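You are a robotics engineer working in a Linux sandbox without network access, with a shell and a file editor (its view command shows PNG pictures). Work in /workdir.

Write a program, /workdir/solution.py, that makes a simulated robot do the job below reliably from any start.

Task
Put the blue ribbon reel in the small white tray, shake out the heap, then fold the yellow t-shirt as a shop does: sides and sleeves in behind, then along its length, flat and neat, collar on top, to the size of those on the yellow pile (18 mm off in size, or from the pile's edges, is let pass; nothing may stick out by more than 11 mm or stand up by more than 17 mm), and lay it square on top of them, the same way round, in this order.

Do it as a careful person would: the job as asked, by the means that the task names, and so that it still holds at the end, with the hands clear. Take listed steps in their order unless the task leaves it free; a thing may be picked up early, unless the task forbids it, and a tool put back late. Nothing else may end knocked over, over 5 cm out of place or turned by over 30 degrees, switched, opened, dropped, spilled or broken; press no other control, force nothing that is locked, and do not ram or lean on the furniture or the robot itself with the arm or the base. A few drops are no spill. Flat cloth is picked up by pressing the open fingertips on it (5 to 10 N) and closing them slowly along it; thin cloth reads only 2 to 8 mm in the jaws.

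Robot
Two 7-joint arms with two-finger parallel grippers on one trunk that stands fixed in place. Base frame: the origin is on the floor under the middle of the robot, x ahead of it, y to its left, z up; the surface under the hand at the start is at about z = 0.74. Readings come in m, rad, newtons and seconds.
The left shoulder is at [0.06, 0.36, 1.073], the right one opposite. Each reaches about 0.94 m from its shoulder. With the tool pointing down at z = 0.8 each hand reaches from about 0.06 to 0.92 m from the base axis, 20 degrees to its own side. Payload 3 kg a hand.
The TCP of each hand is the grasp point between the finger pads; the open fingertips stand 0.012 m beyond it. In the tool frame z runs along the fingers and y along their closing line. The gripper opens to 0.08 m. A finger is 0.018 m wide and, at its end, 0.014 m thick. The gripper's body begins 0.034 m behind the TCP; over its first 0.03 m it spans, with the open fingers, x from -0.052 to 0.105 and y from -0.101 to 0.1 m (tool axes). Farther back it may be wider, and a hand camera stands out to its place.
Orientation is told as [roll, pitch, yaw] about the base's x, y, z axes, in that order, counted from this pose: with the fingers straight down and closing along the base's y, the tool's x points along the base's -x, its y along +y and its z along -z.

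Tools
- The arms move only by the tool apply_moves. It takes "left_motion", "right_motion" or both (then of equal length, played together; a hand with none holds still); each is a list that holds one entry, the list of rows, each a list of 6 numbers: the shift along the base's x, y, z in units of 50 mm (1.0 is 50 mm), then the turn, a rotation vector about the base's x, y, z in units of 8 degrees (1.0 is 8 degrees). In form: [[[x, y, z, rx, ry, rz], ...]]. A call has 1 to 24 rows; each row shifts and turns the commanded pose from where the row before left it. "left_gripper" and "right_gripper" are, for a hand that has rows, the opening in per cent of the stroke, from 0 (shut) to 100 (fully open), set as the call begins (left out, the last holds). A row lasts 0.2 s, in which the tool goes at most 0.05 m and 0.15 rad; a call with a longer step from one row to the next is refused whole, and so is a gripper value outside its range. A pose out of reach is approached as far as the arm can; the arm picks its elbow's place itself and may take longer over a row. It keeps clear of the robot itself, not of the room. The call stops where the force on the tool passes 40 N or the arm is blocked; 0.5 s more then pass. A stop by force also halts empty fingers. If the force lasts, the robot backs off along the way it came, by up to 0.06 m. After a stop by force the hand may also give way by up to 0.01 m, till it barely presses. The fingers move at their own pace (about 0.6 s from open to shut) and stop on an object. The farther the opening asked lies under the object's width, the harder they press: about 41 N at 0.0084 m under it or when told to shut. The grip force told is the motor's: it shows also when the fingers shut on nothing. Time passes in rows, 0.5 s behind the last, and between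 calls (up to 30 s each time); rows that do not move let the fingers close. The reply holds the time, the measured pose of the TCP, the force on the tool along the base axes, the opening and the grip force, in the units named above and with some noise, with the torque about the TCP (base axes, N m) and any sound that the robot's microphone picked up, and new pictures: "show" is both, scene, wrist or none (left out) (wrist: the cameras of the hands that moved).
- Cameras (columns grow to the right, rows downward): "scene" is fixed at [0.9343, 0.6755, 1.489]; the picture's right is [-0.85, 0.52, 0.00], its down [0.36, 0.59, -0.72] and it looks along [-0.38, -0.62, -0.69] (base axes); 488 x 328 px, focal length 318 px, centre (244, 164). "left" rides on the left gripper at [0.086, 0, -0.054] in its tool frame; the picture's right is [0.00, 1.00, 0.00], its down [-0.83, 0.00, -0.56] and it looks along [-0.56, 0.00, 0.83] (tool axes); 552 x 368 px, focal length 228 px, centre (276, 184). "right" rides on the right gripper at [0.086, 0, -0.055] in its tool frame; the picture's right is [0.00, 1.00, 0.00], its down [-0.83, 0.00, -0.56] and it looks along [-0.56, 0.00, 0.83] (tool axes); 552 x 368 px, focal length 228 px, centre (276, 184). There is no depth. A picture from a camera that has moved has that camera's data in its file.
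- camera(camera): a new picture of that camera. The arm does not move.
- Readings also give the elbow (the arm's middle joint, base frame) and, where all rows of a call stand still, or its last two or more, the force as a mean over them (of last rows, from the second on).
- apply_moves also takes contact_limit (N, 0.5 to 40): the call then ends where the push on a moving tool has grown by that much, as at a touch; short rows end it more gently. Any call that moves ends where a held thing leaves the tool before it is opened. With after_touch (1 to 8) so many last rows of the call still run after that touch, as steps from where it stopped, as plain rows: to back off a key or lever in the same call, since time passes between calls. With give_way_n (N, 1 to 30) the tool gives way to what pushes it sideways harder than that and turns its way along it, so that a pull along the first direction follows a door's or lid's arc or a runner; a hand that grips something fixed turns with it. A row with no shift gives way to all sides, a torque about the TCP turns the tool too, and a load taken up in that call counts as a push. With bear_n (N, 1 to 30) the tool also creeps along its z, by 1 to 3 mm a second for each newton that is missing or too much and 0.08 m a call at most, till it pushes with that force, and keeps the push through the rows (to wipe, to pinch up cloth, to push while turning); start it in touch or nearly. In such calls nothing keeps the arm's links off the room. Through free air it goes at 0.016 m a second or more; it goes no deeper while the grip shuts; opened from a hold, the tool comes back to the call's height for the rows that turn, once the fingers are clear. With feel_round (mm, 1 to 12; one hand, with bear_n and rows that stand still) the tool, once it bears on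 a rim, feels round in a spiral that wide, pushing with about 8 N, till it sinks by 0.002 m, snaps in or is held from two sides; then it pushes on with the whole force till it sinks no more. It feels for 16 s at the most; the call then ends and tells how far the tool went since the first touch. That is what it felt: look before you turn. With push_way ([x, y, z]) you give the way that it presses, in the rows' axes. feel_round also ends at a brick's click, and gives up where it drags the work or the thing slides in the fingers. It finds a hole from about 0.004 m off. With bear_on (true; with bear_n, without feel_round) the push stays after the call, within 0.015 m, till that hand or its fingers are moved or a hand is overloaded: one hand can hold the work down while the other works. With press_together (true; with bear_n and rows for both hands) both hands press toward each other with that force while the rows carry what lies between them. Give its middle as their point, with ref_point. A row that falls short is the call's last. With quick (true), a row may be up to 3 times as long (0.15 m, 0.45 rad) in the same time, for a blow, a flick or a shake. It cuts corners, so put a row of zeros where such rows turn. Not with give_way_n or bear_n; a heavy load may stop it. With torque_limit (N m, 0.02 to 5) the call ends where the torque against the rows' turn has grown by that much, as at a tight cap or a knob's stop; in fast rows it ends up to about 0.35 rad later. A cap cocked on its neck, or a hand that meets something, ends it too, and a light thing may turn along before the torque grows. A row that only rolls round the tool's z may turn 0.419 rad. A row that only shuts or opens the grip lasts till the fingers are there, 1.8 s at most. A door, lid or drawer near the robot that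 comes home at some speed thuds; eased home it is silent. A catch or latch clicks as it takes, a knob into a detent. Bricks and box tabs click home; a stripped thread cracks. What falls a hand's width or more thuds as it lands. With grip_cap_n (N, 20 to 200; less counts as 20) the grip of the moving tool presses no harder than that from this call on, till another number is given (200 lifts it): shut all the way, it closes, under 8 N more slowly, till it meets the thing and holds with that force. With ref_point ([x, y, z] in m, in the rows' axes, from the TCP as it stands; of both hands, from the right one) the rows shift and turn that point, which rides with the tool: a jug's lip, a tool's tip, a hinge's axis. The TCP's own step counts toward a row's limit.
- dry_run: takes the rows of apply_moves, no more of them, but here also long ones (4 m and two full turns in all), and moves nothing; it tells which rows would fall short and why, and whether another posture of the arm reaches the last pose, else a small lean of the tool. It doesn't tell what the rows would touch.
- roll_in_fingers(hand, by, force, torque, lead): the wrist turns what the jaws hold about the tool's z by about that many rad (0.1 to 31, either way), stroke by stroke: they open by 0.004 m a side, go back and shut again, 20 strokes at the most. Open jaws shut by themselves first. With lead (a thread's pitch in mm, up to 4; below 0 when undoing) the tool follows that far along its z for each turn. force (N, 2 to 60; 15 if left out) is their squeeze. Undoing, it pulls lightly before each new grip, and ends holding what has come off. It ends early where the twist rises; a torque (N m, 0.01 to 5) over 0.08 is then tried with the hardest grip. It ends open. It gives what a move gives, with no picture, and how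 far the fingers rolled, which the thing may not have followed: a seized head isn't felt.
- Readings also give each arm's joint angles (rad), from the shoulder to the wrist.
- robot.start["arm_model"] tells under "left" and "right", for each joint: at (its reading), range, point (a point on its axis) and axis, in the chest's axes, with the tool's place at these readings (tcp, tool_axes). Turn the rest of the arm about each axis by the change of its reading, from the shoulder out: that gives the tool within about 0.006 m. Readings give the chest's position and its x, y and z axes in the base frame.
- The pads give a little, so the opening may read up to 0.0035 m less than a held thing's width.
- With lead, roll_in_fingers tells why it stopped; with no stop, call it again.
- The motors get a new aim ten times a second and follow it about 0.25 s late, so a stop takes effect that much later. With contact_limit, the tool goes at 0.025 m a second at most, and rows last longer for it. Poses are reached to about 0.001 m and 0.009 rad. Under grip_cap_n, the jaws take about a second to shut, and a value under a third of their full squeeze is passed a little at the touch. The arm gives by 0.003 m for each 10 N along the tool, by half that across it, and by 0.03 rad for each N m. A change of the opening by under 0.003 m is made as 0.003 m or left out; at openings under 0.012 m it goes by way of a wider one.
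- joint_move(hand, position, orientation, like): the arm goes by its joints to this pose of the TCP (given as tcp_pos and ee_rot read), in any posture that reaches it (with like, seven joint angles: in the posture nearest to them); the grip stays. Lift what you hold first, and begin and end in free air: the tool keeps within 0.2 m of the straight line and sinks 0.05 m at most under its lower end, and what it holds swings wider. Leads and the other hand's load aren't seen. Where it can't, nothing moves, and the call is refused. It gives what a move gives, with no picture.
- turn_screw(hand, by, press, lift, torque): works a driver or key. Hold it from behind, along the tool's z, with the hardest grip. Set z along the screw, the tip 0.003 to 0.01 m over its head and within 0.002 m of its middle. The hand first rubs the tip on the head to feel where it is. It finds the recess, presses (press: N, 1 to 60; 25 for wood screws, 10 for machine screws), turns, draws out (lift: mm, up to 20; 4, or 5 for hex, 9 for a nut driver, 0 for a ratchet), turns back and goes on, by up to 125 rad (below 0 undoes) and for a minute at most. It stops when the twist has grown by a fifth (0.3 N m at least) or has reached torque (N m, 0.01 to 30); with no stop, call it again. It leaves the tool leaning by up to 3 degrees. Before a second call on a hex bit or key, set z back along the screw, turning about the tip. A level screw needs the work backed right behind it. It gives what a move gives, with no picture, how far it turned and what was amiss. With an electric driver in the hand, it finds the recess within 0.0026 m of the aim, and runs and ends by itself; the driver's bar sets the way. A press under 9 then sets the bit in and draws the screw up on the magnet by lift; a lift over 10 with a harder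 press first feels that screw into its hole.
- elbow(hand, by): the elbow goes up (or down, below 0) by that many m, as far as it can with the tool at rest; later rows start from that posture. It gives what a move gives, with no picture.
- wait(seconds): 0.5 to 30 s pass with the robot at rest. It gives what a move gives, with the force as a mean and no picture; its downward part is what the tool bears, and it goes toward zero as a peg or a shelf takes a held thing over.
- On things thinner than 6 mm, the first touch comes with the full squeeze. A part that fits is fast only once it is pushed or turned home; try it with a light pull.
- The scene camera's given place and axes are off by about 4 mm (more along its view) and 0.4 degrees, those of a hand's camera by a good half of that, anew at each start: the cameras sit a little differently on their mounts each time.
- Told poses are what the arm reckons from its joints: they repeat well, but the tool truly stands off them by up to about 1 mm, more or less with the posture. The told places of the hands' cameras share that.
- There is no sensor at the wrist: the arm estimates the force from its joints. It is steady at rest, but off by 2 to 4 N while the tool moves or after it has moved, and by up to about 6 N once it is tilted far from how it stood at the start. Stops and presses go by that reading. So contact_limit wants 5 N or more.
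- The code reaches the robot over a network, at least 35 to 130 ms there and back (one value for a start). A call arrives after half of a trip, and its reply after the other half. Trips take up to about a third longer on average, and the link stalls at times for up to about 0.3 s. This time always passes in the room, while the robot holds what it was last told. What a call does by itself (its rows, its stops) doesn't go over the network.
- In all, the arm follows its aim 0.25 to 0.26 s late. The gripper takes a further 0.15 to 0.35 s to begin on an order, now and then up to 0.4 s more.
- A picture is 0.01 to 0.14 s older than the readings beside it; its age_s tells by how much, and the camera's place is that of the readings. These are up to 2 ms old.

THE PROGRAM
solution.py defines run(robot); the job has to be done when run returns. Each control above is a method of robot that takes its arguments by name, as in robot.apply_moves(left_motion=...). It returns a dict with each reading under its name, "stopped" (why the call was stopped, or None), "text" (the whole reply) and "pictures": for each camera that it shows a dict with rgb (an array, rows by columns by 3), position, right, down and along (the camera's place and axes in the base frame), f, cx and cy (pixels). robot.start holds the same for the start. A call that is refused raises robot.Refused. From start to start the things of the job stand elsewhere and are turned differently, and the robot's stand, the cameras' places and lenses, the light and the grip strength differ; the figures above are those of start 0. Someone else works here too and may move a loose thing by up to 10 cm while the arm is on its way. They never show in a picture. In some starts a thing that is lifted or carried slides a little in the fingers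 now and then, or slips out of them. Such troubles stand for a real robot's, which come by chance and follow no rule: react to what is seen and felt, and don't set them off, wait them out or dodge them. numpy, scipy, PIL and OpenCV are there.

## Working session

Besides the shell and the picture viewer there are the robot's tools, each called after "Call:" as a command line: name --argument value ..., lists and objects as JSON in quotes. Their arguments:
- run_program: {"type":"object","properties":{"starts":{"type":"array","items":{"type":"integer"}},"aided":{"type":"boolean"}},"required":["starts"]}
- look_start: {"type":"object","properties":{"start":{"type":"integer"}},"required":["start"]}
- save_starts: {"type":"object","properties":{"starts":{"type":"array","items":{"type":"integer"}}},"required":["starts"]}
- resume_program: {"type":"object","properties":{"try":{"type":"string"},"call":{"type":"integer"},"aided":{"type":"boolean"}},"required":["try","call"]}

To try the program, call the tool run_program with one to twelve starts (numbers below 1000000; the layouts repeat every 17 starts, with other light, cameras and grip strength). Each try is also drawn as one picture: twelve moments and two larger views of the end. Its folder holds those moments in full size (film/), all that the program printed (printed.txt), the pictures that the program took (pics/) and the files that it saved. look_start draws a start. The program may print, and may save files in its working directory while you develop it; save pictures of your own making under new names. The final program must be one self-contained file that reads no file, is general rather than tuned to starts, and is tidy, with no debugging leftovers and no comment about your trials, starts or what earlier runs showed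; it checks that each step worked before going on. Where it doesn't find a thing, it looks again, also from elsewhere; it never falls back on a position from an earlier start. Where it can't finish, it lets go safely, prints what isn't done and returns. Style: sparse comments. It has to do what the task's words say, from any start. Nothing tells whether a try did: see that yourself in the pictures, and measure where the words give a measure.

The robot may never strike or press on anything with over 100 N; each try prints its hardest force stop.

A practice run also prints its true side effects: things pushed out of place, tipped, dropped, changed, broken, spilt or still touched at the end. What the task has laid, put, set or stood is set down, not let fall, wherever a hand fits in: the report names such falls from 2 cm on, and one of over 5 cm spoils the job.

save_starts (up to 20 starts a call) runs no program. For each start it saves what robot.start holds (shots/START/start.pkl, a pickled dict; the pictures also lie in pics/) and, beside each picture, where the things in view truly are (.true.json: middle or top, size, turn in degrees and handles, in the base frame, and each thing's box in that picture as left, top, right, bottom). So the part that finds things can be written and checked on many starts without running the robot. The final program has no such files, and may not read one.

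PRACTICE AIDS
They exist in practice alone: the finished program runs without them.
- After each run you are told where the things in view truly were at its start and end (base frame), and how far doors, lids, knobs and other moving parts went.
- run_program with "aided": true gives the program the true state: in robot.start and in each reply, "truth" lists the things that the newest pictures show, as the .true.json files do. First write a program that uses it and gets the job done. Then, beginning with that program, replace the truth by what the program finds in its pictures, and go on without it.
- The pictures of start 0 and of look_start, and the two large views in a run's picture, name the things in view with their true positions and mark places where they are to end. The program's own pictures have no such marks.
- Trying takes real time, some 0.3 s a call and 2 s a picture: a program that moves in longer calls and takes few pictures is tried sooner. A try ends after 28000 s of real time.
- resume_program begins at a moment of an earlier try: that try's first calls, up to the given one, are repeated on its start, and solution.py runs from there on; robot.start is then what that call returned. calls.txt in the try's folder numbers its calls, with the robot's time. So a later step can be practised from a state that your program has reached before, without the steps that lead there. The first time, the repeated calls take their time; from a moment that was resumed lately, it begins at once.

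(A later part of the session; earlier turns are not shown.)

```bash
cd /workdir; cat src/b_vision.py src/c_cloth.py
```

```text
CELL = 0.002
ORIGIN = np.array([0.1, -1.2])
SHAPE = (560, 1020)
GRID = ORIGIN + CELL * np.stack(np.indices(SHAPE), -1)
MAT_SIZE = np.array([0.30, 0.25])
PILE_SIZE = np.array([0.244, 0.215])
PILE_TOP = TABLE + 0.049
TRAY_FLOOR = TABLE + 0.004
REEL_HEIGHT = 0.022
CORNERS = np.array([[1, 1], [-1, 1], [-1, -1], [1, -1]])

Box = namedtuple("Box", "centre yaw size")


def cells(points):
    """Base points as (column, row) of the map."""
    return ((np.asarray(points) - ORIGIN) / CELL)[..., ::-1]


def places(columns_rows):
    return ORIGIN + CELL * np.asarray(columns_rows, float)[..., ::-1]


def disc(radius):
    size = 2 * int(round(radius / CELL)) + 1
    return cv2.getStructuringElement(cv2.MORPH_ELLIPSE, (size, size))


def grown(mask, by):
    change = cv2.dilate if by > 0 else cv2.erode
    return change(mask.astype("u1"), disc(abs(by))) > 0


def painted(polygon):
    mask = np.zeros(SHAPE, "u1")
    cv2.fillPoly(mask, [np.round(cells(polygon) * 8).astype("i4")], 1, shift=3)
    return mask > 0


def axes(yaw):
    return np.array([heading(yaw), heading(yaw + 90)])


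def corners(box, margin=0.0):
    return placed(box, CORNERS * (box.size / 2 + margin))


def outlines(mask, least=0.0):
    """Outlines of a mask's patches in base coordinates, the largest first."""
    found = cv2.findContours(mask.astype("u1"), cv2.RETR_EXTERNAL, cv2.CHAIN_APPROX_NONE)[0]
    found = [line for line in found if cv2.contourArea(line) * CELL ** 2 > least]
    return [places(line[:, 0]) for line in sorted(found, key=cv2.contourArea, reverse=True)]


def bounds(points, yaw):
    local = points @ axes(yaw).T
    low, high = local.min(0), local.max(0)
    return Box((low + high) / 2 @ axes(yaw), yaw, high - low)


def enclosing(points, near_yaw=0.0):
    """The least rectangle round the points, its yaw within 45 degrees of the one given."""
    yaw = cv2.minAreaRect(np.asarray(points, "f4"))[2]
    return bounds(points, near_yaw + wrap(yaw - near_yaw, 90))


def local(frame, points):
    return (np.asarray(points) - frame.centre) @ axes(frame.yaw).T


def placed(frame, points):
    return frame.centre + np.asarray(points) @ axes(frame.yaw)


def distance_to(box, points):
    return length(np.maximum(np.abs(local(box, points)) - box.size / 2, 0))


def along(polygon, step):
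    """Evenly spaced points round a polygon and its outward normals there."""
    closed = np.vstack([polygon, polygon[:1]])
    run = np.r_[0, np.cumsum(length(np.diff(closed, axis=0)))]
    points = np.column_stack([np.interp(np.arange(0, run[-1], step), run, closed[:, k]) for k in (0, 1)])
    reach = max(1, int(round(0.008 / step)))
    tangents = np.roll(points, -reach, 0) - np.roll(points, reach, 0)
    normals = tangents[:, ::-1] * [1, -1] / np.maximum(length(tangents), 1e-9)[:, None]
    return points, normals * np.sign(np.sum(normals * (points - points.mean(0))))


def settle(edge, line, centre, yaw):
    """Draw a shape's edge (points, normals) onto a seen outline; also tells how much of it then matches."""
    seen, normals = along(line, 0.003)
    tree = cKDTree(np.hstack([seen, 0.025 * normals]))
    for limit in (0.03, 0.03, 0.025, 0.02, 0.02, 0.015, 0.015, 0.012, 0.012):
        points, outward = centre + edge[0] @ axes(yaw), edge[1] @ axes(yaw)
        distance, index = tree.query(np.hstack([points, 0.025 * outward]))
        weight = np.clip(1 - (distance / limit) ** 2, 0, 1)
        pivot = points.mean(0)
        arm = points - pivot
        slopes = np.column_stack([outward, arm[:, 0] * outward[:, 1] - arm[:, 1] * outward[:, 0]])
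        errors = np.sum((seen[index] - points) * outward, axis=1)
        normal = (slopes.T * weight) @ slopes + np.diag([0.5, 0.5, 0.005])
        change = np.linalg.solve(normal, (slopes.T * weight) @ errors)
        turn = np.degrees(change[2])
        centre, yaw = pivot + change[:2] + (centre - pivot) @ axes(turn), yaw + turn
    return centre, wrap(yaw), np.mean(distance < 0.015)


class Map:
    """A wrist picture as it falls on a level plane, sorted by colour."""

    def __init__(self, picture, z, held=False):
        offset = np.dstack([GRID, np.full(SHAPE, z)]) - picture["position"]
        depth = np.maximum(offset @ picture["along"], 1e-6)
        right, down = offset @ picture["right"] / depth, offset @ picture["down"] / depth
        column = picture["cx"] + picture["f"] * right - 0.5
        row = picture["cy"] + picture["f"] * down - 0.5
        height, width = picture["rgb"].shape[:2]
        fingers = down > 0.07 if held else (down > 0.24) & (np.abs(right) > 0.27)
        self.seen = (column > 1) & (column < width - 2) & (row > 1) & (row < height - 2) & ~fingers
        smooth = cv2.GaussianBlur(picture["rgb"].astype("f4"), (0, 0), 0.7)
        self.rgb = cv2.remap(smooth, column.astype("f4"), row.astype("f4"), cv2.INTER_LINEAR)
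        self.log = np.log(self.rgb + 4)
        self.warm = self.log[..., 1] - self.log[..., 2]
        self.green = self.log[..., 1] - self.log[..., 0]
        self.yellow = self.seen & (np.minimum(self.warm + 2 * self.green, self.warm - 0.2) > 0.21)
        self.pink = self.seen & (self.warm < 0) & (self.green < -0.45)
        self.grey = self.seen & (np.abs(self.warm) < 0.25) & (np.abs(self.green) < 0.17)
        self.light = self.rgb.min(2)


def agreed(maps, test):
    """Where every map that sees a place passes the test."""
    passed = [test(view) | ~view.seen for view in maps]
    return np.all(passed, 0) & np.any([view.seen for view in maps], 0)


def find_pile(picture):
    """The mat (its yaw towards the collars), the middle of the top shirt and how sure that is; or None."""
    low, high = Map(picture, TABLE + 0.008), Map(picture, PILE_TOP - 0.004)
    found = []
    for line in outlines(low.yellow | low.pink, 0.025):
        patch = painted(cv2.convexHull(line.astype("f4"))[:, 0])
        tops = outlines((high.yellow | high.pink) & grown(patch, 0.03), 0.02)
        if not tops or low.grey[grown(patch, 0.012) & ~grown(patch, 0.004)].mean() < 0.25:
            continue
        top = enclosing(tops[0])
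        whole = grown(patch, 0.005) | (low.grey & grown(patch, 0.06))
        rim = outlines(grown(grown(whole, -0.005), 0.005))[0]
        shape = corners(Box(np.zeros(2), 0, MAT_SIZE))
        centre, yaw, match = max((settle(along(shape, 0.006), rim, top.centre, top.yaw + turn) for turn in (0, 90)),
                                 key=lambda fit: fit[2])
        flower = high.pink & painted(corners(top))
        if flower.sum() > 100 and match > 0.5:
            if (GRID[flower].mean(0) - top.centre) @ heading(yaw) > 0:
                yaw = wrap(yaw + 180)
            found.append((Box(centre, yaw, MAT_SIZE), bounds(tops[0], yaw).centre, match))
    return max(found, key=lambda pile: pile[2], default=None)


def find_edge(maps, axis, span, stretch):
    """The first clear line across an axis on the way through span, seen along stretch."""
    index = np.arange(*np.round((np.array(span) - ORIGIN[axis]) / CELL).astype(int),
                      1 if span[1] > span[0] else -1)
    first, last = np.round((np.array(stretch) - ORIGIN[1 - axis]) / CELL).astype(int)
    hits = looks = 0
    for view in maps:
        log, seen = np.moveaxis(view.log, axis, 0), np.moveaxis(view.seen, axis, 0)
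        log = cv2.blur(np.ascontiguousarray(log), (9, 3))
        change = (log[index + 4] - log[index - 4])[:, first:last]
        valid = (seen[index + 5] & seen[index - 5])[:, first:last]
        size = np.abs(change[..., 1] - change[..., 2]) + 0.5 * np.abs(change[..., 1])
        hits = hits + (np.minimum(size / 0.12, 1) * valid).sum(1)
        looks = looks + valid.sum(1)
    score = hits / np.maximum(looks, 60)
    if score.max() < 0.5:
        return None
    start = int(np.argmax(score > 0.85 * score.max()))
    return ORIGIN[axis] + CELL * index[start + int(np.argmax(score[start:start + 8]))]


def find_reel(picture, z, region):
    """Middle of the white flange with its dark bore, and how clearly it shows."""
    view = Map(picture, z)
    light = cv2.blur(view.light, (3, 3))
    flange = np.full(SHAPE, 255, "f4")
    for angle in range(0, 360, 30):
        shift = np.round(0.016 * heading(angle) / CELL).astype(int)
        flange = np.minimum(flange, np.roll(light * view.seen, shift, (0, 1)))
    score = np.where(region & view.seen, (flange - light) / np.percentile(light[view.seen], 99.9), 0)
    best = np.unravel_index(np.argmax(score), SHAPE)
    return GRID[best], score[best]


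def find_tray(picture, region, held=False):
    view = Map(picture, TABLE + 0.016, held)
    white = view.grey & region
    found = []
    for line in outlines(grown(grown(white, 0.006), -0.006), 0.007):
        box = enclosing(line)
        inside = painted(corners(box, -0.01))
        if np.abs(box.size - 0.12).max() < 0.025 and view.seen[painted(corners(box))].mean() > 0.9:
            found.append((np.median(view.light[inside]), box))
    return max(found, key=lambda item: item[0])[1] if found else None


# Half the outline of the flat shirt: from its middle towards the collar, and sideways.
HALF_SHIRT = np.array([[0.225, 0.0], [0.2375, 0.055], [0.196, 0.155], [0.108, 0.263], [0.035, 0.21],
                       [0.05, 0.173], [-0.2375, 0.168], [-0.2375, 0.0]])
SHIRT = np.vstack([HALF_SHIRT, HALF_SHIRT[-2:0:-1] * [1, -1]])
SHIRT_LENGTH = 0.485
# The side folds at hem and shoulder, a little narrower than the pile since they spread in the last fold.
ENDS = np.array([-0.2375, 0.221])
FOLDS = np.array([0.094, 0.097])
WIDTHS = 2 * (FOLDS + 0.004)
# Places to hold it by: where they lie on the outline, and which way is outwards there.
MARKS = {"hem": ([ENDS[0], FOLDS[0]], [-1, 0]), "shoulder": ([ENDS[1], FOLDS[1]], [1, 0]),
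         "corner": ([-0.2375, 0.168], [-1, 1]), "cuff": ([0.108, 0.263], [0.1, 1])}
PRINT = np.array([0.082, 0.0])
INSET = 0.018

Lie = namedtuple("Lie", "centre yaw match overlap")
Grasp = namedtuple("Grasp", "own spot doubt")


def area(mask):
    return mask.sum() * CELL ** 2


def covered(mask, points):
    columns, rows = np.round(cells(points)).astype(int).T
    return mask[np.clip(rows, 0, SHAPE[0] - 1), np.clip(columns, 0, SHAPE[1] - 1)]


def sharpness(mask, points):
    """How little cloth lies round each of the points."""
    kernel = disc(0.05).astype("f4")
    return 1 - covered(cv2.filter2D(mask.astype("f4"), -1, kernel / kernel.sum()), points)


def sleeve_tips(mask):
    """Where the outline has a notch, as at an armpit, the nearer of the two tips beside it."""
    line = outlines(mask)[0]
    hull = np.sort(cv2.convexHull(line.astype("f4"), returnPoints=False)[:, 0])
    tips = []
    for first, last in zip(hull, np.r_[hull[1:], hull[0] + len(line)]):
        bay = line.take(range(first, last + 1), 0, mode="wrap")
        depth = np.abs((bay - bay[0]) @ heading(bearing(bay[-1] - bay[0]) + 90))
        if depth.max() > 0.025:
            tips.append(min(bay[[0, -1]], key=lambda tip: length(tip - bay[depth.argmax()])))
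    return tips


def inside_tip(mask, point):
    """Where to pinch the corner of the cloth that lies at a point of its outline."""
    cloth = GRID[mask]
    return point + 0.023 * unit(cloth[length(cloth - point) < 0.04].mean(0) - point)


def inside_edge(mask, point, outward):
    """Where to pinch the edge of the cloth that lies about at a point."""
    probes = point + np.outer(np.arange(-0.08, 0.08, 0.001), outward)
    probes = probes[covered(mask, probes)]
    return probes[-1] - INSET * outward if len(probes) else point


def farthest(line, direction):
    return line[np.argmax(line @ unit(direction))]


def folded(side):
    """Outline of the shirt with one side folded away."""
    shape = SHIRT.copy()
    shape[:, 1] = side * np.minimum(side * shape[:, 1], np.interp(shape[:, 0], ENDS, WIDTHS / 2))
    return shape


def settled_lie(mask, shape, centre, yaw):
    centre, yaw, match = settle(along(shape, 0.006), outlines(mask)[0], centre, yaw)
    flat = painted(centre + shape @ axes(yaw))
    return Lie(centre, yaw, match, (flat & mask).sum() / (flat | mask).sum())


def fit_shirt(mask, shape=SHIRT):
    """The way a flat shirt would lie to match most of the patch's outline."""
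    coarse, size = 3 * CELL, 60
    small = cv2.resize(mask[:558].astype("f4"), None, fx=1 / 3, fy=1 / 3, interpolation=cv2.INTER_AREA)
    trials = []
    for yaw in range(0, 360, 6):
        flat = np.zeros((2 * size + 1,) * 2, "u1")
        cv2.fillPoly(flat, [np.round(shape @ axes(yaw) / coarse + size)[:, ::-1].astype("i4")], 1)
        flat = flat.astype("f4")
        pattern = 1.06 * flat - cv2.GaussianBlur(flat, (0, 0), 3)
        score = cv2.matchTemplate(np.pad(small, size), pattern, cv2.TM_CCORR)
        place = np.array(np.unravel_index(score.argmax(), score.shape))
        trials.append((score.max(), ORIGIN + CELL + coarse * place, yaw))
    trials.sort(key=lambda trial: -trial[0])
    lies = [settled_lie(mask, shape, centre, yaw) for _, centre, yaw in trials[:12]]
    return max(lies, key=lambda lie: lie.match + lie.overlap)


def shows_print(flower, lie):
    return area(flower & (length(GRID - placed(lie, PRINT)) < 0.085)) > 0.0001


def find_grasp(mask, lie, mark, side):
    """Where to pinch a mark of the shirt, going by the outline round about it."""
    point, outward = np.array(MARKS[mark]) * [1, side]
    line = outlines(mask)[0]
    points, normals = along(SHIRT, 0.004)
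    close = length(points - point) < (0.15 if mark == "shoulder" else 0.11)
    near = Lie(*settle((points[close], normals[close]), line, lie.centre, lie.yaw), lie.overlap)
    guess, way = placed(near, point), unit(outward) @ axes(near.yaw)
    if mark in ("shoulder", "hem"):
        spot = inside_edge(mask, guess, way)
    else:
        spot = inside_tip(mask, line[np.argmax(line @ way - 0.5 * length(line - guess))])
    own = point - INSET * unit(outward)
    return Grasp(own, spot, 1 - near.match + 5 * length(spot - placed(near, own)))


def edge_line(mask, frame, side, stretch=(-0.2, 0.17)):
    """Slope and offset, within a frame, of the cloth's edge on one side, and how far it strays from straight."""
    points = local(frame, outlines(mask)[0])
    points = points[(points[:, 1] * side > 0.04) & (points[:, 0] > stretch[0]) & (points[:, 0] < stretch[1])]
    if len(points) < 20:
        raise Trouble("an edge of the shirt was not found")
    fit = np.polyfit(*points.T, 1)
    return fit, np.abs(np.polyval(fit, points[:, 0]) - points[:, 1]).max()


def find_strip(mask, yaw):
    """The shirt with both sides folded in, provided that it is straight and of the right size."""
    line = outlines(mask)[0]
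    box = enclosing(line, yaw)
    (upper, stray_up), (lower, stray_down) = (edge_line(mask, box, side) for side in (1, -1))
    slope, offset = (upper + lower) / 2
    strip = Box(placed(box, [0, offset]), box.yaw + np.degrees(slope), np.array([box.size[0], (upper - lower)[1]]))
    beyond = np.abs(local(strip, line)[:, 1]).max() - WIDTHS.max() / 2
    misfit = np.abs(np.polyval(upper - lower, ENDS) - WIDTHS).max()
    if max(stray_up, stray_down, beyond) > 0.012 or misfit > 0.015 or strip.size[0] < SHIRT_LENGTH - 0.014:
        raise Trouble("the sides are not folded neatly")
    return strip


def packet_errors(pictures, pile):
    """By how much the folded shirt overhangs the pile, is longer and wider, and has its print out of place."""
    maps = [Map(picture, PILE_TOP + 0.014) for picture in pictures]
    around = painted(corners(pile, 0.06))
    cloth = agreed(maps, lambda view: view.yellow | view.pink) & around
    flower = agreed(maps, lambda view: view.pink) & around
    if area(flower) < 0.002:
        raise Trouble("the shirt does not lie face up on the pile")
    points = local(pile, outlines(grown(grown(cloth, -0.002), 0.002))[0])
    return np.r_[(np.abs(points) - PILE_SIZE / 2).max(), np.ptp(points, axis=0) - PILE_SIZE,
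                 np.abs(local(pile, GRID[flower].mean(0)) - PRINT + [PILE_SIZE[0] / 2, 0]).max()]
```

```bash
cd /workdir; cat src/d_bench.py src/f_run.py
```

```text
class Bench:
    """The table and where things stand on it."""

    def __init__(self, arms):
        self.arms = arms
        self.near = self.left = self.mat = self.pile = self.tray = self.eyes = None

    def views(self, y, spread=0.2, x=None):
        """Pictures from both hands, held side by side high over the table."""
        arms = self.arms
        x = max(0.46, self.near + 0.17) if x is None else x
        station = {hand: (np.array([x, y + spread * SIDE[hand], 1.22]), turned(0, -10)) for hand in HANDS}
        try:
            arms.rise(HANDS, 0.88, 100)
            arms.move(station, grip=100)
        except Trouble:
            for hand in HANDS:
                arms.reset(hand)
            arms.move(station, grip=100)
        arms.right_elbows()
        pictures = [arms.picture(hand) for hand in HANDS]
        self.eyes = [picture["position"][:2] for picture in pictures]
        return pictures

    def park(self, hand):
        self.arms.rise([hand], 0.9)
        self.arms.move({hand: (np.array([0.44, 0.5 * SIDE[hand], 1.08]), turned())})

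    def top(self, margin=0.0):
        """Where the table is, on the map."""
        x, y = GRID[..., 0], GRID[..., 1]
        return (x > self.near + margin) & (x < self.near + 0.75) & (y < self.left - margin)

    def note_pile(self, pictures, expected=None):
        """Update the places of mat and pile; one that is expected settles which way round they are."""
        found = sorted(filter(None, map(find_pile, pictures)), key=lambda pile: -pile[2])
        found = [pile for pile in found if pile[2] > found[0][2] - 0.1]
        if found:
            about = (expected or found[0][0]).yaw
            yaw = about + np.mean([wrap(mat.yaw - about, 180) for mat, _, _ in found])
            self.mat = Box(np.mean([mat.centre for mat, _, _ in found], 0), yaw, MAT_SIZE)
            self.pile = Box(np.mean([(mat.centre + top) / 2 for mat, top, _ in found], 0), yaw, PILE_SIZE)
        return bool(found)

    def survey(self):
        for x, y in ((0.45, 0), (0.5, -0.15), (0.42, 0.15)):
            pictures = self.views(y, 0.28, x)
            if self.note_pile(pictures):
                maps = [Map(picture, TABLE) for picture in pictures]
                x, y = self.mat.centre
                self.left = find_edge(maps, 1, (y + 0.17, 0.8), (x - 0.15, x + 0.5))
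                self.near = self.left and find_edge(maps, 0, (x, 0.15), (-0.6, self.left))
                if self.near:
                    self.arms.near = self.near
                    return pictures
        raise Trouble("the pile and the table's edges were not found")

    def look_at_pile(self, expected):
        x, y = expected.centre
        for place in ((np.clip(y, -0.25, 0.25), 0.16, max(x, 0.46)), (0, 0.28)):
            pictures = self.views(*place)
            if self.note_pile(pictures, expected):
                return pictures
        raise Trouble("the pile was lost from sight")

    def look_for_tray(self, pictures):
        region = self.top(-0.03) & ~painted(corners(self.mat, 0.02))
        for y in (None, -0.35, 0.0):
            if y is not None:
                pictures = self.views(y, 0.25)
            for picture in pictures[::-1]:
                self.tray = find_tray(picture, region) or self.tray
                if self.tray:
                    return
        raise Trouble("the tray was not found")

    def shirt_in(self, pictures):
        """The loose shirt's patch on the table and its print; None if it does not show."""
        maps = [Map(picture, TABLE + 0.004) for picture in pictures]
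        for view, picture in zip(maps, pictures):
            eye, top = picture["position"], corners(self.pile, 0.016)
            shadow = eye[:2] + (top - eye[:2]) * (eye[2] - TABLE) / (eye[2] - PILE_TOP)
            view.seen &= ~painted(cv2.convexHull(np.vstack([top, shadow]).astype("f4"))[:, 0])
        cloth = agreed(maps, lambda view: view.yellow | view.pink) & self.top(-0.04)
        lines = outlines(grown(grown(grown(cloth, 0.004), -0.008), 0.004), 0.008)
        if not lines:
            return None
        mask = painted(lines[0])
        return mask, agreed(maps, lambda view: view.pink) & mask

    def look_at_shirt(self, y, spread=0.2, x=None):
        for place in ((y, spread, x), (0.1, 0.28), (-0.25, 0.28)):
            pictures = self.views(*place)
            self.note_pile(pictures, self.mat)
            found = self.shirt_in(pictures)
            if found:
                return found
        raise Trouble("the shirt was not found")

    def hidden(self, points, normals):
        """How far an outline faces away from the cameras, where it may be no more than a heap's skyline."""
        rays = points - np.array(self.eyes)[:, None]
        return np.maximum(np.sum(rays * normals, -1).min(0), 0)

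    def crowding(self, points):
        """By how much a hand would lack room to pinch at the points."""
        return np.max([self.near + 0.015 - points[..., 0], points[..., 1] - self.left + 0.02,
                       0.11 - distance_to(self.pile, points), 0.04 - distance_to(self.tray, points),
                       0 * points[..., 0]], 0)


class Reel:
    hand = "right"

    def __init__(self, bench):
        self.bench, self.arms = bench, bench.arms

    def seen_in(self, picture, region):
        """Where the reel stands, on the pile or on the table; None if it is not seen."""
        on_pile = painted(corners(self.bench.pile, 0.005))
        found = [(find_reel(picture, z + REEL_HEIGHT, region & part), z)
                 for z, part in ((PILE_TOP, on_pile), (TABLE, ~grown(on_pile, 0.02)))]
        (point, score), z = max(found, key=lambda item: item[0][1])
        return at(point, z) if score > 0.35 else None

    def in_tray(self, picture):
        inside = painted(corners(self.bench.tray, -0.02))
        return find_reel(picture, TRAY_FLOOR + REEL_HEIGHT, inside)[1] > 0.35

    def over(self, point, lean, height):
        rotation = turned(bearing(from_shoulder(self.hand, point)), lean)
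        return {self.hand: (point + rotation.apply(UP) * height, rotation)}

    def pick(self, reel, lean):
        arms, hand = self.arms, self.hand
        for height in (0.13, 0.05, 0.05, 0.05):
            arms.move(self.over(reel + 0.015 * UP, lean, height), grip=100)
            seen = self.seen_in(arms.picture(hand), length(GRID - reel[:2]) < 0.16)
            if seen is None:
                raise Trouble("the reel was lost from sight")
            moved, reel = length(seen - reel), seen
            if height < 0.1 and moved < 0.01:
                break
        arms.move(*[self.over(reel + 0.015 * UP, lean, height) for height in (0.03, 0)], step=0.025)
        arms.grip([hand], 0)
        self.check_grip()
        return reel

    def held(self):
        return 0.018 < self.arms.gap(self.hand) < 0.056

    def check_grip(self):
        if not self.held():
            raise Trouble("the reel is not in the hand")

    def set_down(self, point, lean):
        arms, hand = self.arms, self.hand
        arms.move(*[self.over(point + 0.035 * UP, lean, height) for height in (0.025, 0)], step=0.025)
        arms.play({hand: [np.r_[-0.004 * UP, 0, 0, 0]] * 7}, contact_limit=5)
        arms.grip([hand], 80)
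        arms.move(self.over(point + 0.015 * UP, lean, 0.16))

    def put(self, lean):
        arms, hand, bench = self.arms, self.hand, self.bench
        arms.rise([hand], 0.89)
        for _ in range(4):
            arms.move(self.over(at(bench.tray.centre, TRAY_FLOOR + 0.015), lean, 0.14))
            self.check_grip()
            bench.tray = find_tray(arms.picture(hand), length(GRID - bench.tray.centre) < 0.25, True) or bench.tray
            arms.move(self.over(at(bench.tray.centre, TRAY_FLOOR + 0.015), lean, 0.06))
            self.check_grip()
            view = Map(arms.picture(hand), TABLE + 0.016, held=True)
            if view.grey[view.seen & painted(corners(bench.tray, -0.012))].mean() > 0.8:
                return self.set_down(at(bench.tray.centre, TRAY_FLOOR), lean)
        raise Trouble("the tray was lost from sight")

    def move_to_tray(self):
        bench, hand = self.bench, self.hand
        pictures = bench.survey()
        for _ in range(5):
            bench.look_for_tray(pictures)
            if any(map(self.in_tray, pictures)):
                return
            found = [self.seen_in(picture, bench.top(-0.03)) for picture in pictures]
            reel = next((point for point in found if point is not None), None)
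            try:
                if reel is None:
                    raise Trouble("the reel was not found")
                goal = self.over(at(bench.tray.centre, TABLE + 0.02), np.arange(19), 0)[hand]
                lean = np.argmin(np.maximum(strain(hand, *goal), 0.97))
                bench.park(other(hand))
                reel = self.pick(reel, lean)
                self.put(lean)
                if self.in_tray(self.arms.picture(hand)):
                    return
            except Trouble as trouble:
                print("Trying the reel again:", trouble)
                if self.held():
                    self.arms.rise([hand], 0.89)
                    self.arms.move(self.over(reel, lean, 0.14))
                    self.set_down(reel, lean)
            pictures = bench.views(-0.1, 0.28)
            bench.note_pile(pictures, bench.mat)
        raise Trouble("the reel did not get into the tray")


class Mat:
    """Slides the mat with the pile on it, out of the way, up to the shirt and home again.

    The shirt is folded across the table, at a slight slant, with its collar to one side;
    the pile is turned to match.
    """

    GAP = 0.025
    SLANT = 7

    def __init__(self, bench, side):
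        self.bench, self.arms, self.side = bench, bench.arms, side
        self.home = bench.mat
        yaw, x = (90 - self.SLANT) * side, max(0.44, bench.near + 0.125)
        run = (SHIRT_LENGTH / 2 + self.GAP + MAT_SIZE[0] / 2) * heading(yaw)
        tray = corners(bench.tray)[:, 1].max()
        if side > 0:
            y, self.zone = min(0.18, bench.left - 0.255), min(0.15, bench.left - 0.3)
        else:
            y = min(max(-0.14, tray + 0.26), bench.left - 0.08 + run[1])
            self.zone = min(max(-0.15, tray + 0.29), bench.left - 0.565)
        in_line = self.clear_of_tray(Box(np.array([x, y - run[1]]), yaw, MAT_SIZE))
        self.folding_place = in_line.centre + run
        # Nearer to the robot's middle, the arms cannot draw the shirt all the way onto the pile.
        self.unease = 2 * max(0.14 - side * y, 0)
        self.aside = self.clear_of_tray(Box(np.array([x, self.zone - 0.48 * side]), yaw, MAT_SIZE))
        midway = bearing(heading(self.home.yaw) + heading(yaw))
        self.corner = max(CORNERS, key=lambda corner: (corner @ axes(midway))[1])

    def clear_of_tray(self, mat, way=(-1, 0)):
        tray = self.bench.tray
        while min(distance_to(mat, corners(tray)).min(), distance_to(tray, corners(mat)).min()) < 0.032:
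            mat = mat._replace(centre=mat.centre + 0.003 * np.array(way))
        return mat

    def cage(self, mat, corner, out=0.0, up=0.0):
        """The hands with two opposite corners of the mat between their fingertips."""
        station = {}
        for hand in HANDS:
            inward = -unit(corner @ axes(mat.yaw)) * SIDE[hand]
            tips = placed(mat, corner * SIDE[hand] * MAT_SIZE / 2) + inward * (0.0035 - out)
            _, rotation = level(hand, at(tips, TABLE + TIP), bearing(inward), 6, 2, 10)
            station[hand] = at(tips, TABLE + 0.0037 + up) + rotation.apply(UP) * TIP, rotation
        return station

    def way(self, start, goal):
        """The mat's poses on its way to a goal; it turns where it is farther from the tray."""
        near, far = sorted((start, goal), key=lambda box: distance_to(self.bench.tray, box.centre))
        share = 0.4 if abs(wrap(start.yaw - goal.yaw)) > 20 else 1
        via = near._replace(centre=near.centre + [0, share * (far.centre - near.centre)[1]])
        way = [start]
        for first, last in ((start, via), (via, goal)):
            shift, turn = last.centre - first.centre, wrap(last.yaw - first.yaw)
            count = int(np.ceil(max(length(shift) / 0.05, abs(turn) / 7)))
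            way += [Box(first.centre + shift * part, first.yaw + turn * part, MAT_SIZE)
                    for part in np.linspace(0, 1, count + 1)[1:]]
        return way

    def slide(self, goal, corner):
        arms, way = self.arms, self.way(self.bench.mat, goal)
        arms.move(*[self.cage(way[0], corner, *off) for off in ((0.04, 0.2), (0.012, 0.07), (0.012, 0.025))], grip=35)
        arms.move(*[self.cage(way[0], corner, 0.012, up) for up in (0.013, 0.006, 0.002, 0.001)])
        arms.move(self.cage(way[0], corner, 0.006), *[self.cage(mat, corner) for mat in way], step=0.022)
        arms.move(*[self.cage(goal, corner, *off) for off in ((0.015, 0.003), (0.03, 0.06), (0.04, 0.15))])

    def stands_at(self, goal, shift, turn):
        return length(self.bench.mat.centre - goal.centre) < shift and abs(wrap(self.bench.mat.yaw - goal.yaw)) < turn

    def bring(self, goal, corner, shift, turn):
        """Slide the mat until it is seen to stand at the goal."""
        for _ in range(4):
            if self.stands_at(goal, shift, turn):
                return
            try:
                self.slide(goal, corner)
            except Trouble as trouble:
                print("Trying the mat again:", trouble)
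            self.bench.look_at_pile(goal._replace(yaw=bearing(heading(self.bench.mat.yaw) + heading(goal.yaw))))
        if not self.stands_at(goal, 2 * shift, 2 * turn):
            raise Trouble("the mat did not get to its place")

    def routes(self, end):
        """Routes within reach from home to an end: direct, or with a first leg on which the other corners are held."""
        home = self.home
        on = home._replace(centre=home.centre - [0, 0.11 * self.side])
        veered = Box(np.array([min(end.centre[0] + 0.03, home.centre[0]), on.centre[1]]), 15 * self.side, MAT_SIZE)
        routes = [[(home, end, self.corner)]]
        routes += [[(home, stop, self.corner * [-1, 1]), (stop, end, self.corner)] for stop in (on, veered)]
        routes.sort(key=self.effort)
        return [route for route in routes if self.effort(route) < self.effort(routes[0]) + 0.035]

    def effort(self, route):
        strains = [strain(hand, *pose) for start, goal, corner in route
                   for mat in (start, goal) for hand, pose in self.cage(mat, corner, 0.012).items()]
        return max(*strains, 0.98) + 0.01 * len(route)

    def room(self, points, route):
        """How far points lie from where the mat and the hands will pass."""
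        gaps = []
        for start, goal, corner in route:
            for mat in self.way(start, goal):
                hands = placed(mat, np.outer([1, -1], corner * (MAT_SIZE / 2 + 0.01)))
                gaps += [distance_to(mat, points), cdist(points, hands).min(1) - 0.05]
        return np.min(gaps, 0)

    def route_past(self, heap):
        """A route that takes the mat aside without touching the heap, if there is one."""
        line = outlines(heap)[0]
        return next((route for route in self.routes(self.aside) if self.room(line, route).min() > 0.015), None)

    def free_spot(self):
        """Where a heap can wait while the mat is moved, and how much room it has there."""
        bench = self.bench
        spots = GRID[::10, ::10][bench.top(0.18)[::10, ::10]]
        spots = spots[(spots[:, 0] < bench.near + 0.33) & (np.abs(spots[:, 1]) < 0.62)]
        route = self.routes(self.aside)[0]
        room = np.minimum(np.minimum(self.room(spots, route), distance_to(bench.tray, spots)), 0.22)
        best = np.argmax(room - 0.05 * length(spots - [0.6, self.zone]))
        return spots[best], room[best]

    def bother(self, heap):
        """How much trouble it is to work on this side."""
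        if self.route_past(heap):
            return self.unease
        return self.unease + 0.05 + max(0.15 - self.free_spot()[1], 0)

    def bring_aside(self, route):
        for _, goal, corner in route:
            self.bring(goal, corner, 0.02, 6)

    def bring_to(self, strip):
        """Stand the pile in line with the strip, beyond its hem."""
        centre = placed(strip, [-(strip.size[0] + MAT_SIZE[0]) / 2 - self.GAP, 0])
        centre[1] = min(centre[1], self.bench.left - 0.07)
        self.bring(self.clear_of_tray(Box(centre, strip.yaw, MAT_SIZE)), self.corner, 0.012, 3)

    def bring_home(self):
        self.bench.look_at_pile(self.bench.mat)
        for goal, _, corner in self.routes(self.bench.mat)[0][::-1]:
            self.bring(goal, corner, 0.018, 8)


def attempt(step, undone):
    try:
        step()
        return True
    except Trouble as trouble:
        print(f"Not done: {undone} ({trouble}).")
        return False


def fold_shirt(bench):
    heap, _ = bench.look_at_shirt(0.1, 0.25)
    mat = min(Mat(bench, 1), Mat(bench, -1), key=lambda mat: mat.bother(heap))
    shirt = Shirt(bench, mat)
    try:
        shirt.fold_and_stack(heap)
    except Trouble:
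        shirt.let_go()
        raise
    finally:
        attempt(mat.bring_home, "the pile is not back in its place")


def run(robot):
    arms = Arms(robot)
    bench = Bench(arms)
    if attempt(Reel(bench).move_to_tray, "the reel is not in the tray, and the shirt is not folded"):
        attempt(lambda: fold_shirt(bench), "the shirt does not lie folded on the pile")
    attempt(lambda: arms.rise(HANDS, 1.0), "the hands are not clear")
```

```bash
cd /workdir; cat src/e_shirt.py
```

```text
# Pairs of marks to hang the shirt by (the second on the same or the other side), how far it then hangs down,
# at what slant it is laid so that the next hold is within reach, and how much less neatly it lies afterwards.
OPENING_HOLDS = (("corner", "corner", -1, 0.46, 20, 0.0), ("cuff", "corner", 1, 0.44, 0, 0.6), ("cuff", "cuff", -1, 0.38, 0, 0.7))
TURNING_HOLDS = (("shoulder", "hem", 1, 0.37, 0, 0.0), ("shoulder", "corner", 1, 0.39, 0, 0.1))
# The first pinch in the strip's middle draws it askew; the second makes up for that, by the side of the collar.
SKEW = {1: 0.0055, -1: 0.0025}
FACES = {True: "face up", False: "face down"}
LINE_DROP = 0.37
STRETCH = 0.012
PACKET_LIMITS = np.array([0.014, 0.016, 0.012, 0.025])


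def bar(middle, width, angle=0.0, lean=0.0, towards=0.0):
    """Both hands side by side, their cameras outwards."""
    return {hand: (middle + at(heading(angle + 90), 0) * SIDE[hand] * width / 2,
                   turned(angle - 90 * SIDE[hand], lean, towards)) for hand in HANDS}


def apart(station, by):
    return {hand: (point + [0, by * SIDE[hand], 0], rotation) for hand, (point, rotation) in station.items()}


class Shirt:
    def __init__(self, bench, mat):
        self.bench, self.arms, self.mat = bench, bench.arms, mat
        self.side, self.zone = mat.side, mat.zone
        self.laid = None
        self.opened = False
        self.rounds = 0
        self.misses = []

    def hoist(self, hand):
        """Raise the shirt with one hand and shake it; returns that hand."""
        arms, bench = self.arms, self.bench
        point = arms.position(hand)
        top = np.array([bench.near + 0.2, min(point[1], bench.left - 0.15), 1.38])
        way = (at(point, max(point[2], TABLE + 0.16)), at(top, max(point[2], 1.15)), top)
        arms.carry(*[{hand: (place, turned(-20 * SIDE[hand]))} for place in way])
        arms.shake([hand], 3)
        return hand

    def lift(self, hand, point, opening, clear):
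        self.bench.park(other(hand))
        self.arms.take({hand: level(hand, point + TIP * UP, bearing(from_shoulder(hand, point)))}, opening, clear)
        return self.hoist(hand)

    def lift_by_tip(self, mask):
        bench = self.bench
        line, normals = along(outlines(mask)[0], 0.003)
        merit = sharpness(mask, line) - 20 * bench.crowding(line) - 1.5 * bench.hidden(line, normals)
        for tip in sleeve_tips(mask):
            merit += 0.3 * (length(line - tip) < 0.04)
        for spot in self.misses:
            merit -= 0.5 * (length(line - spot) < 0.05)
        tips = np.column_stack([line, np.full(len(line), TABLE)])
        scores = {hand: merit - 6 * np.maximum(strain(hand, tips, turned()) - 1, 0) + 0.15 * SIDE[hand] * self.side
                  for hand in HANDS}
        hand = max(HANDS, key=lambda hand: scores[hand].max())
        self.misses.append(inside_tip(mask, line[np.argmax(scores[hand])]))
        self.lift(hand, at(self.misses[-1], TABLE), 70 if area(mask) < 0.07 else 50, 0.011)
        self.misses.clear()
        return hand

    def set_down(self, hand, spot):
        self.arms.carry({hand: (at(spot, 1.36), turned(-20 * SIDE[hand]))})
        self.arms.move({hand: (at(spot, TABLE + 0.07), turned(-20 * SIDE[hand]))})
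        self.arms.grip([hand], 70)

    def trail(self, hand):
        """Lay the shirt, hanging from one hand, out in a line."""
        near, side = self.bench.near, SIDE[hand]
        first = np.array([max(near + 0.04, 0.32), self.zone - 0.24 * side, 1.33])
        last = np.array([min(near + 0.44, 0.74), self.zone + 0.22 * side, TABLE + 0.035])
        self.arms.carry({hand: (first, turned(-38 * side))})
        self.arms.carry({hand: (last, None)}, step=0.035)
        self.arms.grip([hand], 70)

    def pair_poses(self, left, right):
        """Poses that pinch two spots, across the line between them if the arms have room, and how awkward they are."""
        angle = wrap(bearing(left - right) - 90)
        twists, leans = np.array(list(product(range(-60, 61, 20), (0, 18)))).T
        poses, costs, low, high = [], [], [], []
        for hand, spot in zip(HANDS, (left, right)):
            point, yaws = at(spot, TABLE + TIP), angle - 90 * SIDE[hand] + twists
            rotations = Rotation.concatenate([level(hand, point, *choice)[1] for choice in zip(yaws, leans)])
            above = np.array([eased(hand, stage_of(hand, point + 0.12 * turn.apply(UP), turn), self.bench.near)
                              for turn in rotations])
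            poses.append((point, rotations))
            low.append(bulk(hand, np.tile(point, (len(yaws), 1)), rotations))
            high.append(bulk(hand, above[:, :3], rotation_of(above)))
            costs.append(40 * np.maximum(strain(hand, point, rotations) - 1, 0) + 40 * self.bench.crowding(spot)
                         + np.abs(twists) / 35 + leans / 100 + 0.3 * np.maximum(np.abs(yaws + 40 * SIDE[hand]) - 158, 0))
        room = np.minimum(room_between(*low), room_between(*high))
        cost = np.add.outer(*costs) + 100 * np.maximum(0.025 - room, 0)
        best = np.unravel_index(cost.argmin(), cost.shape)
        awkward = cost[best] + abs(angle) / 500 + 0.3 * max(abs(angle) - 108, 0) + 50 * max(0.23 - length(left - right), 0)
        return {hand: (point, rotations[index]) for hand, (point, rotations), index in zip(HANDS, poses, best)}, awkward

    def take(self, poses, opening=45):
        self.arms.move(apart(lifted(poses, 0.96), 0.04), grip=opening)
        self.arms.take(poses, opening)

    def span(self):
        left, right = self.arms.position("left"), self.arms.position("right")
        return (left + right) / 2, length(left - right), wrap(bearing(left - right) - 90)

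    def hang(self, top, most, angle=0.0):
        """Lift the shirt by both hands, draw it taut and shake it out; returns the hands' spacing."""
        middle, width, first = self.span()
        self.arms.carry(self.arms.shifted(0.09 * UP),
                        *[bar(at(middle + (top - middle) * part, TABLE + (top[2] - TABLE) * up), width,
                              first + (angle - first) * part) for part, up in ((0.4, 0.55), (0.7, 0.8), (1, 1))])
        if most > width + 0.015:
            count = int(np.ceil((most - width) / 0.02))
            hand = hand_on(-np.sign(top[1]))
            row = np.r_[heading(angle + 90) * SIDE[hand] * (most - width) / count, 0, 0, 0, 0]
            taut = self.arms.play({hand: [row] * count}, contact_limit=7)
            width = self.span()[1] - (0.015 if taut else 0)
            self.arms.carry(bar(top, width, angle))
        self.arms.shake(HANDS)
        return width

    def lay(self, first, end, width, drop, angle=0.0, lean=0):
        """Draw the hanging shirt down onto the table, on the way from the first point to the end."""
        top, way = TABLE + drop + 0.025, unit(end - first)
        self.arms.carry(*[bar(at(first, top), width, angle)] * 5, step=0.04)
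        self.arms.carry(bar(at(first + (end - first) * 0.6, top - 0.67 * (top - 0.785)), width, angle),
                        bar(at(end - 0.04 * way, TABLE + 0.045), width, angle, lean / 2, bearing(-way)),
                        bar(at(end, TABLE + 0.03), width, angle, lean, bearing(-way)), step=0.035)

    def stroke_off(self, way):
        """Let go of a fold, stroking it outwards."""
        arms = self.arms
        arms.grip(HANDS, 30)
        upright = {hand: (arms.position(hand) + at(way * 0.02, 0.11), turned(-90 * SIDE[hand])) for hand in HANDS}
        with suppress(Trouble):
            arms.move(arms.shifted(at(way * 0.04, 0)), arms.shifted(at(way * 0.045, 0.035)), upright, step=0.03)

    def spread(self, poses, most, drop, slant=0):
        """One round of shaking out: take two points, let the shirt hang and lay it out afresh."""
        arms, angle = self.arms, -slant * self.side
        way = heading(angle)
        self.take(poses, 50)
        start = np.array([max(self.bench.near + 0.04, 0.34), self.zone - 0.07 * way[1]])
        width = self.hang(at(start + max(0.03, 0.4 - start[0]) * way, TABLE + drop + 0.07), most, angle)
        end = start + drop * way
        aside = abs(end[1]) + 0.36 - width / 2
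        end -= way * max(end[0] - min(0.83, 0.06 + np.sqrt(0.86 ** 2 - aside ** 2)), 0)
        self.lay(end - min(drop + 0.04, (end[0] - 0.27) / way[0]) * way, end, width, drop, angle)
        arms.grip(HANDS, 55)
        arms.move(arms.shifted(at(0.015 * way, 0.05)), arms.shifted(at(0.015 * way, 0.11)))

    def start_afresh(self, mask):
        self.rounds = 0
        self.trail(self.lift_by_tip(mask))
        self.laid = "in a line"

    def spread_by_tips(self, mask, laid):
        """Take the ends of a line of cloth; the next time, the end that hung lowest and the tip that trails it."""
        line = outlines(mask)[0][::3]
        spans = cdist(line, line)
        if laid in HANDS:
            tips = farthest(line, [-1, 0.35 * SIDE[laid]]), farthest(line, [0.8, SIDE[laid]])
        elif laid == "in a line" and spans.max() > 0.42:
            tips = sorted(line[list(np.unravel_index(spans.argmax(), spans.shape))], key=lambda tip: tip[0])
        else:
            return self.start_afresh(mask)
        near, far = (inside_tip(mask, tip) for tip in tips)
        choices = {"left": self.pair_poses(near, far), "right": self.pair_poses(far, near)}
        hand = min(choices, key=lambda hand: choices[hand][1])
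        if choices[hand][1] > 3.5:
            return self.start_afresh(mask)
        self.spread(choices[hand][0], 0.62, 0.44)
        self.laid = None if laid in HANDS else hand
        return None

    def best_hold(self, grasps, face_up):
        """The hold that best leads on to a shirt lying face up with its collar to the chosen side."""
        choices = []
        for first, second, same, drop, slant, untidy in OPENING_HOLDS + TURNING_HOLDS * self.opened:
            for side in (1, -1):
                pair = grasps[first, side], grasps[second, side * same]
                for left, right in (pair, pair[::-1]):
                    across = unit(left.own - right.own)
                    turns_over = (left.own + right.own) @ [across[1], -across[0]] < 0
                    collar = across[0] * self.side
                    if collar < -0.7:
                        continue
                    rounds = 1.3 if collar < 0.7 else float(face_up == turns_over)
                    poses, awkward = self.pair_poses(left.spot, right.spot)
                    doubt = left.doubt + right.doubt
                    outcome = FACES[face_up != turns_over] if first == "shoulder" else None
                    choices.append((rounds + untidy + awkward + 3 * doubt, doubt + awkward / 4, outcome,
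                                    (poses, length(left.own - right.own), drop, slant)))
        return min(choices, key=lambda choice: choice[0])[1:]

    def fold_near_side(self, poses, most):
        """Lift the shirt by the line of the fold, so that the side hangs behind it, and lay it on that side."""
        angle = -self.mat.SLANT * self.side
        way = heading(angle)
        end = self.mat.folding_place - FOLDS.mean() * way - [0, 0.01 * self.side]
        self.take(poses)
        width = self.hang(at(end + 0.16 * way, TABLE + LINE_DROP + 0.06), most, angle)
        self.lay(end + min(LINE_DROP + 0.04, 0.86 - end[0]) * way, end, width + STRETCH, LINE_DROP, angle, 22)
        self.stroke_off(-way)

    def look_closely(self):
        x, y = self.mat.folding_place
        return self.bench.look_at_shirt(y, 0.17, x + 0.03)

    def fold_far_side(self):
        """Tuck the far side under in the same way; returns the strip."""
        near = self.side
        mask, flower = self.look_closely()
        lie = fit_shirt(mask, folded(near))
        if not shows_print(flower, lie):
            raise Trouble("the shirt does not lie face up")
        edge, stray = edge_line(mask, lie, near)
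        offsets = near * np.polyval(edge, ENDS)
        if lie.overlap < 0.89 or stray > 0.012 or np.abs(offsets - WIDTHS / 2).max() > 0.018:
            raise Trouble("the first side is not folded neatly")
        spots = [inside_edge(mask, placed(lie, [end, near * fold]), np.sign(end) * heading(lie.yaw))
                 for end, fold in zip(ENDS, offsets - WIDTHS)]
        self.take(self.pair_poses(*sorted(spots, key=lambda spot: -spot[1]))[0])
        middle, width, angle = self.span()
        inward = -heading(angle)
        path = ((0.01, 0.05, 0), (0.08, 0.135, 0), (0.15, 0.175, 0), (0.19, 0.175, 0), (0.19, 0.175, 0),
                (0.17, 0.15, 0), (0.10, 0.09, 6), (0.04, 0.045, 15), (0.005, 0.031, 22))
        self.arms.carry(*[bar(at(middle[:2] + inward * way, TABLE + up), width + STRETCH, angle, lean, angle + 180)
                          for way, up, lean in path], step=0.028)
        self.stroke_off(-inward)
        return find_strip(self.look_closely()[0], lie.yaw)

    def work_on(self, mask, flower):
        """Take the next step with the shirt as it lies; returns the strip once both sides are folded."""
        laid, self.laid = self.laid, None
        self.rounds += 1
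        if self.rounds > 8:
            return self.start_afresh(mask)
        lie = fit_shirt(mask)
        if area(mask) < 0.085 or (lie.match < 0.38 and lie.overlap < 0.65):
            return self.spread_by_tips(mask, laid)
        self.opened = bool(self.opened or lie.overlap > (0.84 if self.rounds < 6 else 0.72))
        grasps = {(mark, side): find_grasp(mask, lie, mark, side) for mark in MARKS for side in (1, -1)}
        face_up = shows_print(flower, lie) or (laid == "face up" and lie.overlap < 0.86)
        line = grasps["shoulder", self.side], grasps["hem", self.side]
        poses, awkward = self.pair_poses(*[grasp.spot for grasp in line[::self.side]])
        clear = self.opened and max(grasp.doubt for grasp in line) < 0.3 and awkward < 1 and lie.overlap > 0.68
        width = length(line[0].own - line[1].own)
        # Only a shirt that last hung by its side has a hem smooth enough for folding.
        if clear and face_up and laid in FACES.values():
            self.fold_near_side(poses, width)
            return self.fold_far_side()
        if clear and not face_up:
            outcome, hold = "face up", (poses, width, LINE_DROP)
        else:
            doubt, outcome, hold = self.best_hold(grasps, face_up)
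            if doubt > 1.1 and lie.overlap < 0.75:
                return self.spread_by_tips(mask, laid)
        self.spread(*hold)
        self.laid = outcome
        return None

    def let_go(self):
        """Lay down whatever a hand still holds, and open both."""
        arms = self.arms
        holders = [hand for hand in HANDS if arms.holding([hand]) and arms.position(hand)[2] > TABLE + 0.15]
        try:
            if len(holders) == 1:
                self.bench.park(other(holders[0]))
                self.trail(self.hoist(holders[0]))
            elif holders:
                arms.move({hand: (at(arms.position(hand), TABLE + 0.1), None) for hand in HANDS})
        except Trouble as trouble:
            print("Letting go where the hands are:", trouble)
        arms.grip(HANDS, 70)

    def make_room(self, mask):
        """Clear the table for spreading the shirt."""
        for _ in range(8):
            route = self.mat.route_past(mask)
            if route:
                return self.mat.bring_aside(route)
            try:
                self.set_down(self.lift_by_tip(mask), self.mat.free_spot()[0])
            except Trouble as trouble:
                print("Trying the heap again:", trouble)
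                self.arms.grip(HANDS, 70)
            mask, _ = self.bench.look_at_shirt(0, 0.25)
        raise Trouble("the heap could not be moved")

    def shake_out_and_fold_sides(self):
        for _ in range(26):
            mask, flower = self.bench.look_at_shirt(self.zone)
            try:
                strip = self.work_on(mask, flower)
                if strip:
                    return strip
            except Trouble as trouble:
                print("Shaking the shirt out again:", trouble)
                self.rounds += 1
                self.let_go()
        raise Trouble("the shirt would not lie flat")

    def across(self, middle, strip, sideways, before=None, raised=0.0):
        """Both hands on a line across the strip, at its edges, one behind the other."""
        far, near, outward = hand_on(-self.side), hand_on(self.side), strip.yaw - 90 * self.side
        offset = (strip.size[1] / 2 - 0.005) * heading(outward)
        tips = {far: middle + at(offset, raised), near: middle - at(offset, 0)}
        return tandem(tips, {far: outward + 180, near: outward}, {far: sideways[0], near: sideways[1]}, before)

    def take_middle(self, strip):
        """Pinch both edges of the strip, the far one first, which then leans out of the way; returns the poses."""
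        arms, far, near = self.arms, hand_on(-self.side), hand_on(self.side)
        outward = strip.yaw - 90 * self.side
        edge = strip.centre + (strip.size[1] / 2 - 0.005) * heading(outward)
        first = {far: level(far, at(edge, TABLE + TIP), outward + 180, 10)}
        station = self.across(at(strip.centre, TABLE), strip, (24, 0), raised=0.022)
        second = {near: (station[near][0] - at(SKEW[self.side] * heading(strip.yaw), 0), station[near][1])}
        for hand in (near, far):
            arms.reset(hand)
        arms.move(apart(lifted(first | second, 1.0), 0.16), grip=55)
        arms.right_elbows()
        arms.take(first, 55, clear=0.016)
        arms.carry({far: station[far]}, step=0.02)
        arms.move(apart(lifted(second, 0.9), 0.13), lifted(second, 0.87))
        arms.take(second, 55, clear=0.016)
        return station

    def length_fold(self, strip, pile, first):
        """From the strip's middle low over the hem half, which rolls under, until the fold lies on the pile's."""
        end = placed(pile, [0.0185 - PILE_SIZE[0] / 2, 0])
        run, turn = length(end - strip.centre), wrap(pile.yaw - strip.yaw)
        stations = [first]
        for way, height, sideways in ((0, 0.038, 24), (0, 0.075, 24), (0.05, 0.085, 24), (0.18, 0.085, 20),
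                                      (0.32, 0.095, 16), (run - 0.13, 0.095, 16), (run - 0.06, 0.09, 16), (run, 0.08, 16)):
            part = np.clip((way - 0.05) / 0.2, 0, 1)
            point = (1 - part) * placed(strip, [-way, 0]) + part * (end + heading(pile.yaw) * (run - way))
            stations.append(self.across(at(point, TABLE + height), strip._replace(yaw=strip.yaw + turn * part),
                                        [sideways] * 2, stations[-1]))
        return stations[1:]

    def pat(self, hand, pile):
        """Press the fold and the rolled sides flat."""
        spots = ((-0.072, 0), (-0.072, 1), (0.05, 1), (0.05, -1), (-0.072, -1))
        stations = []
        for forward, side in spots:
            point, rotation = level(hand, at(placed(pile, [forward, 0.083 * side]), PILE_TOP + 0.011 + TIP),
                                    pile.yaw + 90 * self.side)
            stations += [{hand: (point + up * UP, rotation)} for up in (0.04, 0.04, 0, 0, 0, 0.04)]
        self.arms.move(*stations, grip=55)

    def release(self, onward):
        """Open both hands on the strip and take them out of each other's way, the far one higher."""
        arms = self.arms
        arms.grip(HANDS, 40)
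        arms.play({hand: [np.r_[onward / 2, 0.0025, 0, 0, 0]] * 2 for hand in HANDS})
        clear = {hand: (arms.position(hand) + (0.09 - 0.03 * SIDE[hand] * self.side) * UP, None) for hand in HANDS}
        with suppress(Trouble):
            arms.move(clear, step=0.03)
        arms.move(apart(clear, 0.14))

    def fold_onto_pile(self, strip):
        """Fold the strip along its length, the hem half under, and draw it onto the pile."""
        for _ in range(3):
            self.mat.bring_to(strip)
            try:
                strip = strip._replace(centre=placed(strip, [-0.006, 0]))
                station = self.take_middle(strip)
                break
            except Trouble as trouble:
                print("Taking the strip again:", trouble)
                self.release(np.zeros(2))
                strip = find_strip(self.look_closely()[0], strip.yaw)
        else:
            raise Trouble("the strip could not be taken")
        pile = self.bench.pile
        try:
            self.arms.carry(*self.length_fold(strip, pile, station), step=0.028)
        finally:
            self.release(-0.035 * heading(pile.yaw))
        self.bench.park(hand_on(self.side))
        self.pat(hand_on(-self.side), pile)

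    def check_packet(self, slack):
        bench = self.bench
        mat, pile = bench.mat, bench.pile
        pictures = bench.look_at_pile(mat)
        pile = pile._replace(centre=pile.centre + bench.mat.centre - mat.centre)
        if bench.shirt_in(pictures) or np.any(packet_errors(pictures, pile) > PACKET_LIMITS + slack):
            raise Trouble("the shirt does not lie square on the pile")

    def take_back(self):
        """Lift the shirt from wherever it has got to, put it on the table and move the mat aside."""
        bench = self.bench
        for forward in (0, -0.05, 0.04, -0.08):
            pictures = bench.views(0, 0.25)
            bench.note_pile(pictures, bench.mat)
            loose = bench.shirt_in(pictures)
            try:
                if loose and bench.crowding(outlines(grown(loose[0], -0.004))[0]).min() == 0:
                    hand = self.lift_by_tip(loose[0])
                else:
                    hand = self.lift(hand_on(-self.side), at(placed(bench.pile, [forward, 0]), PILE_TOP), 45, 0.032)
                self.set_down(hand, np.array([bench.near + 0.25, self.zone]))
                return self.mat.bring(self.mat.aside, self.mat.corner, 0.02, 6)
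            except Trouble as trouble:
                print("Taking the shirt back again:", trouble)
                self.let_go()
        raise Trouble("the shirt could not be taken back")

    def fold_and_stack(self, heap):
        self.make_room(heap)
        for tries in range(5):
            strip = self.shake_out_and_fold_sides()
            try:
                self.fold_onto_pile(strip)
                return self.check_packet(0.0015 * tries)
            except Trouble as trouble:
                if tries == 4:
                    raise
                print("Folding the shirt again:", trouble)
            self.take_back()
```

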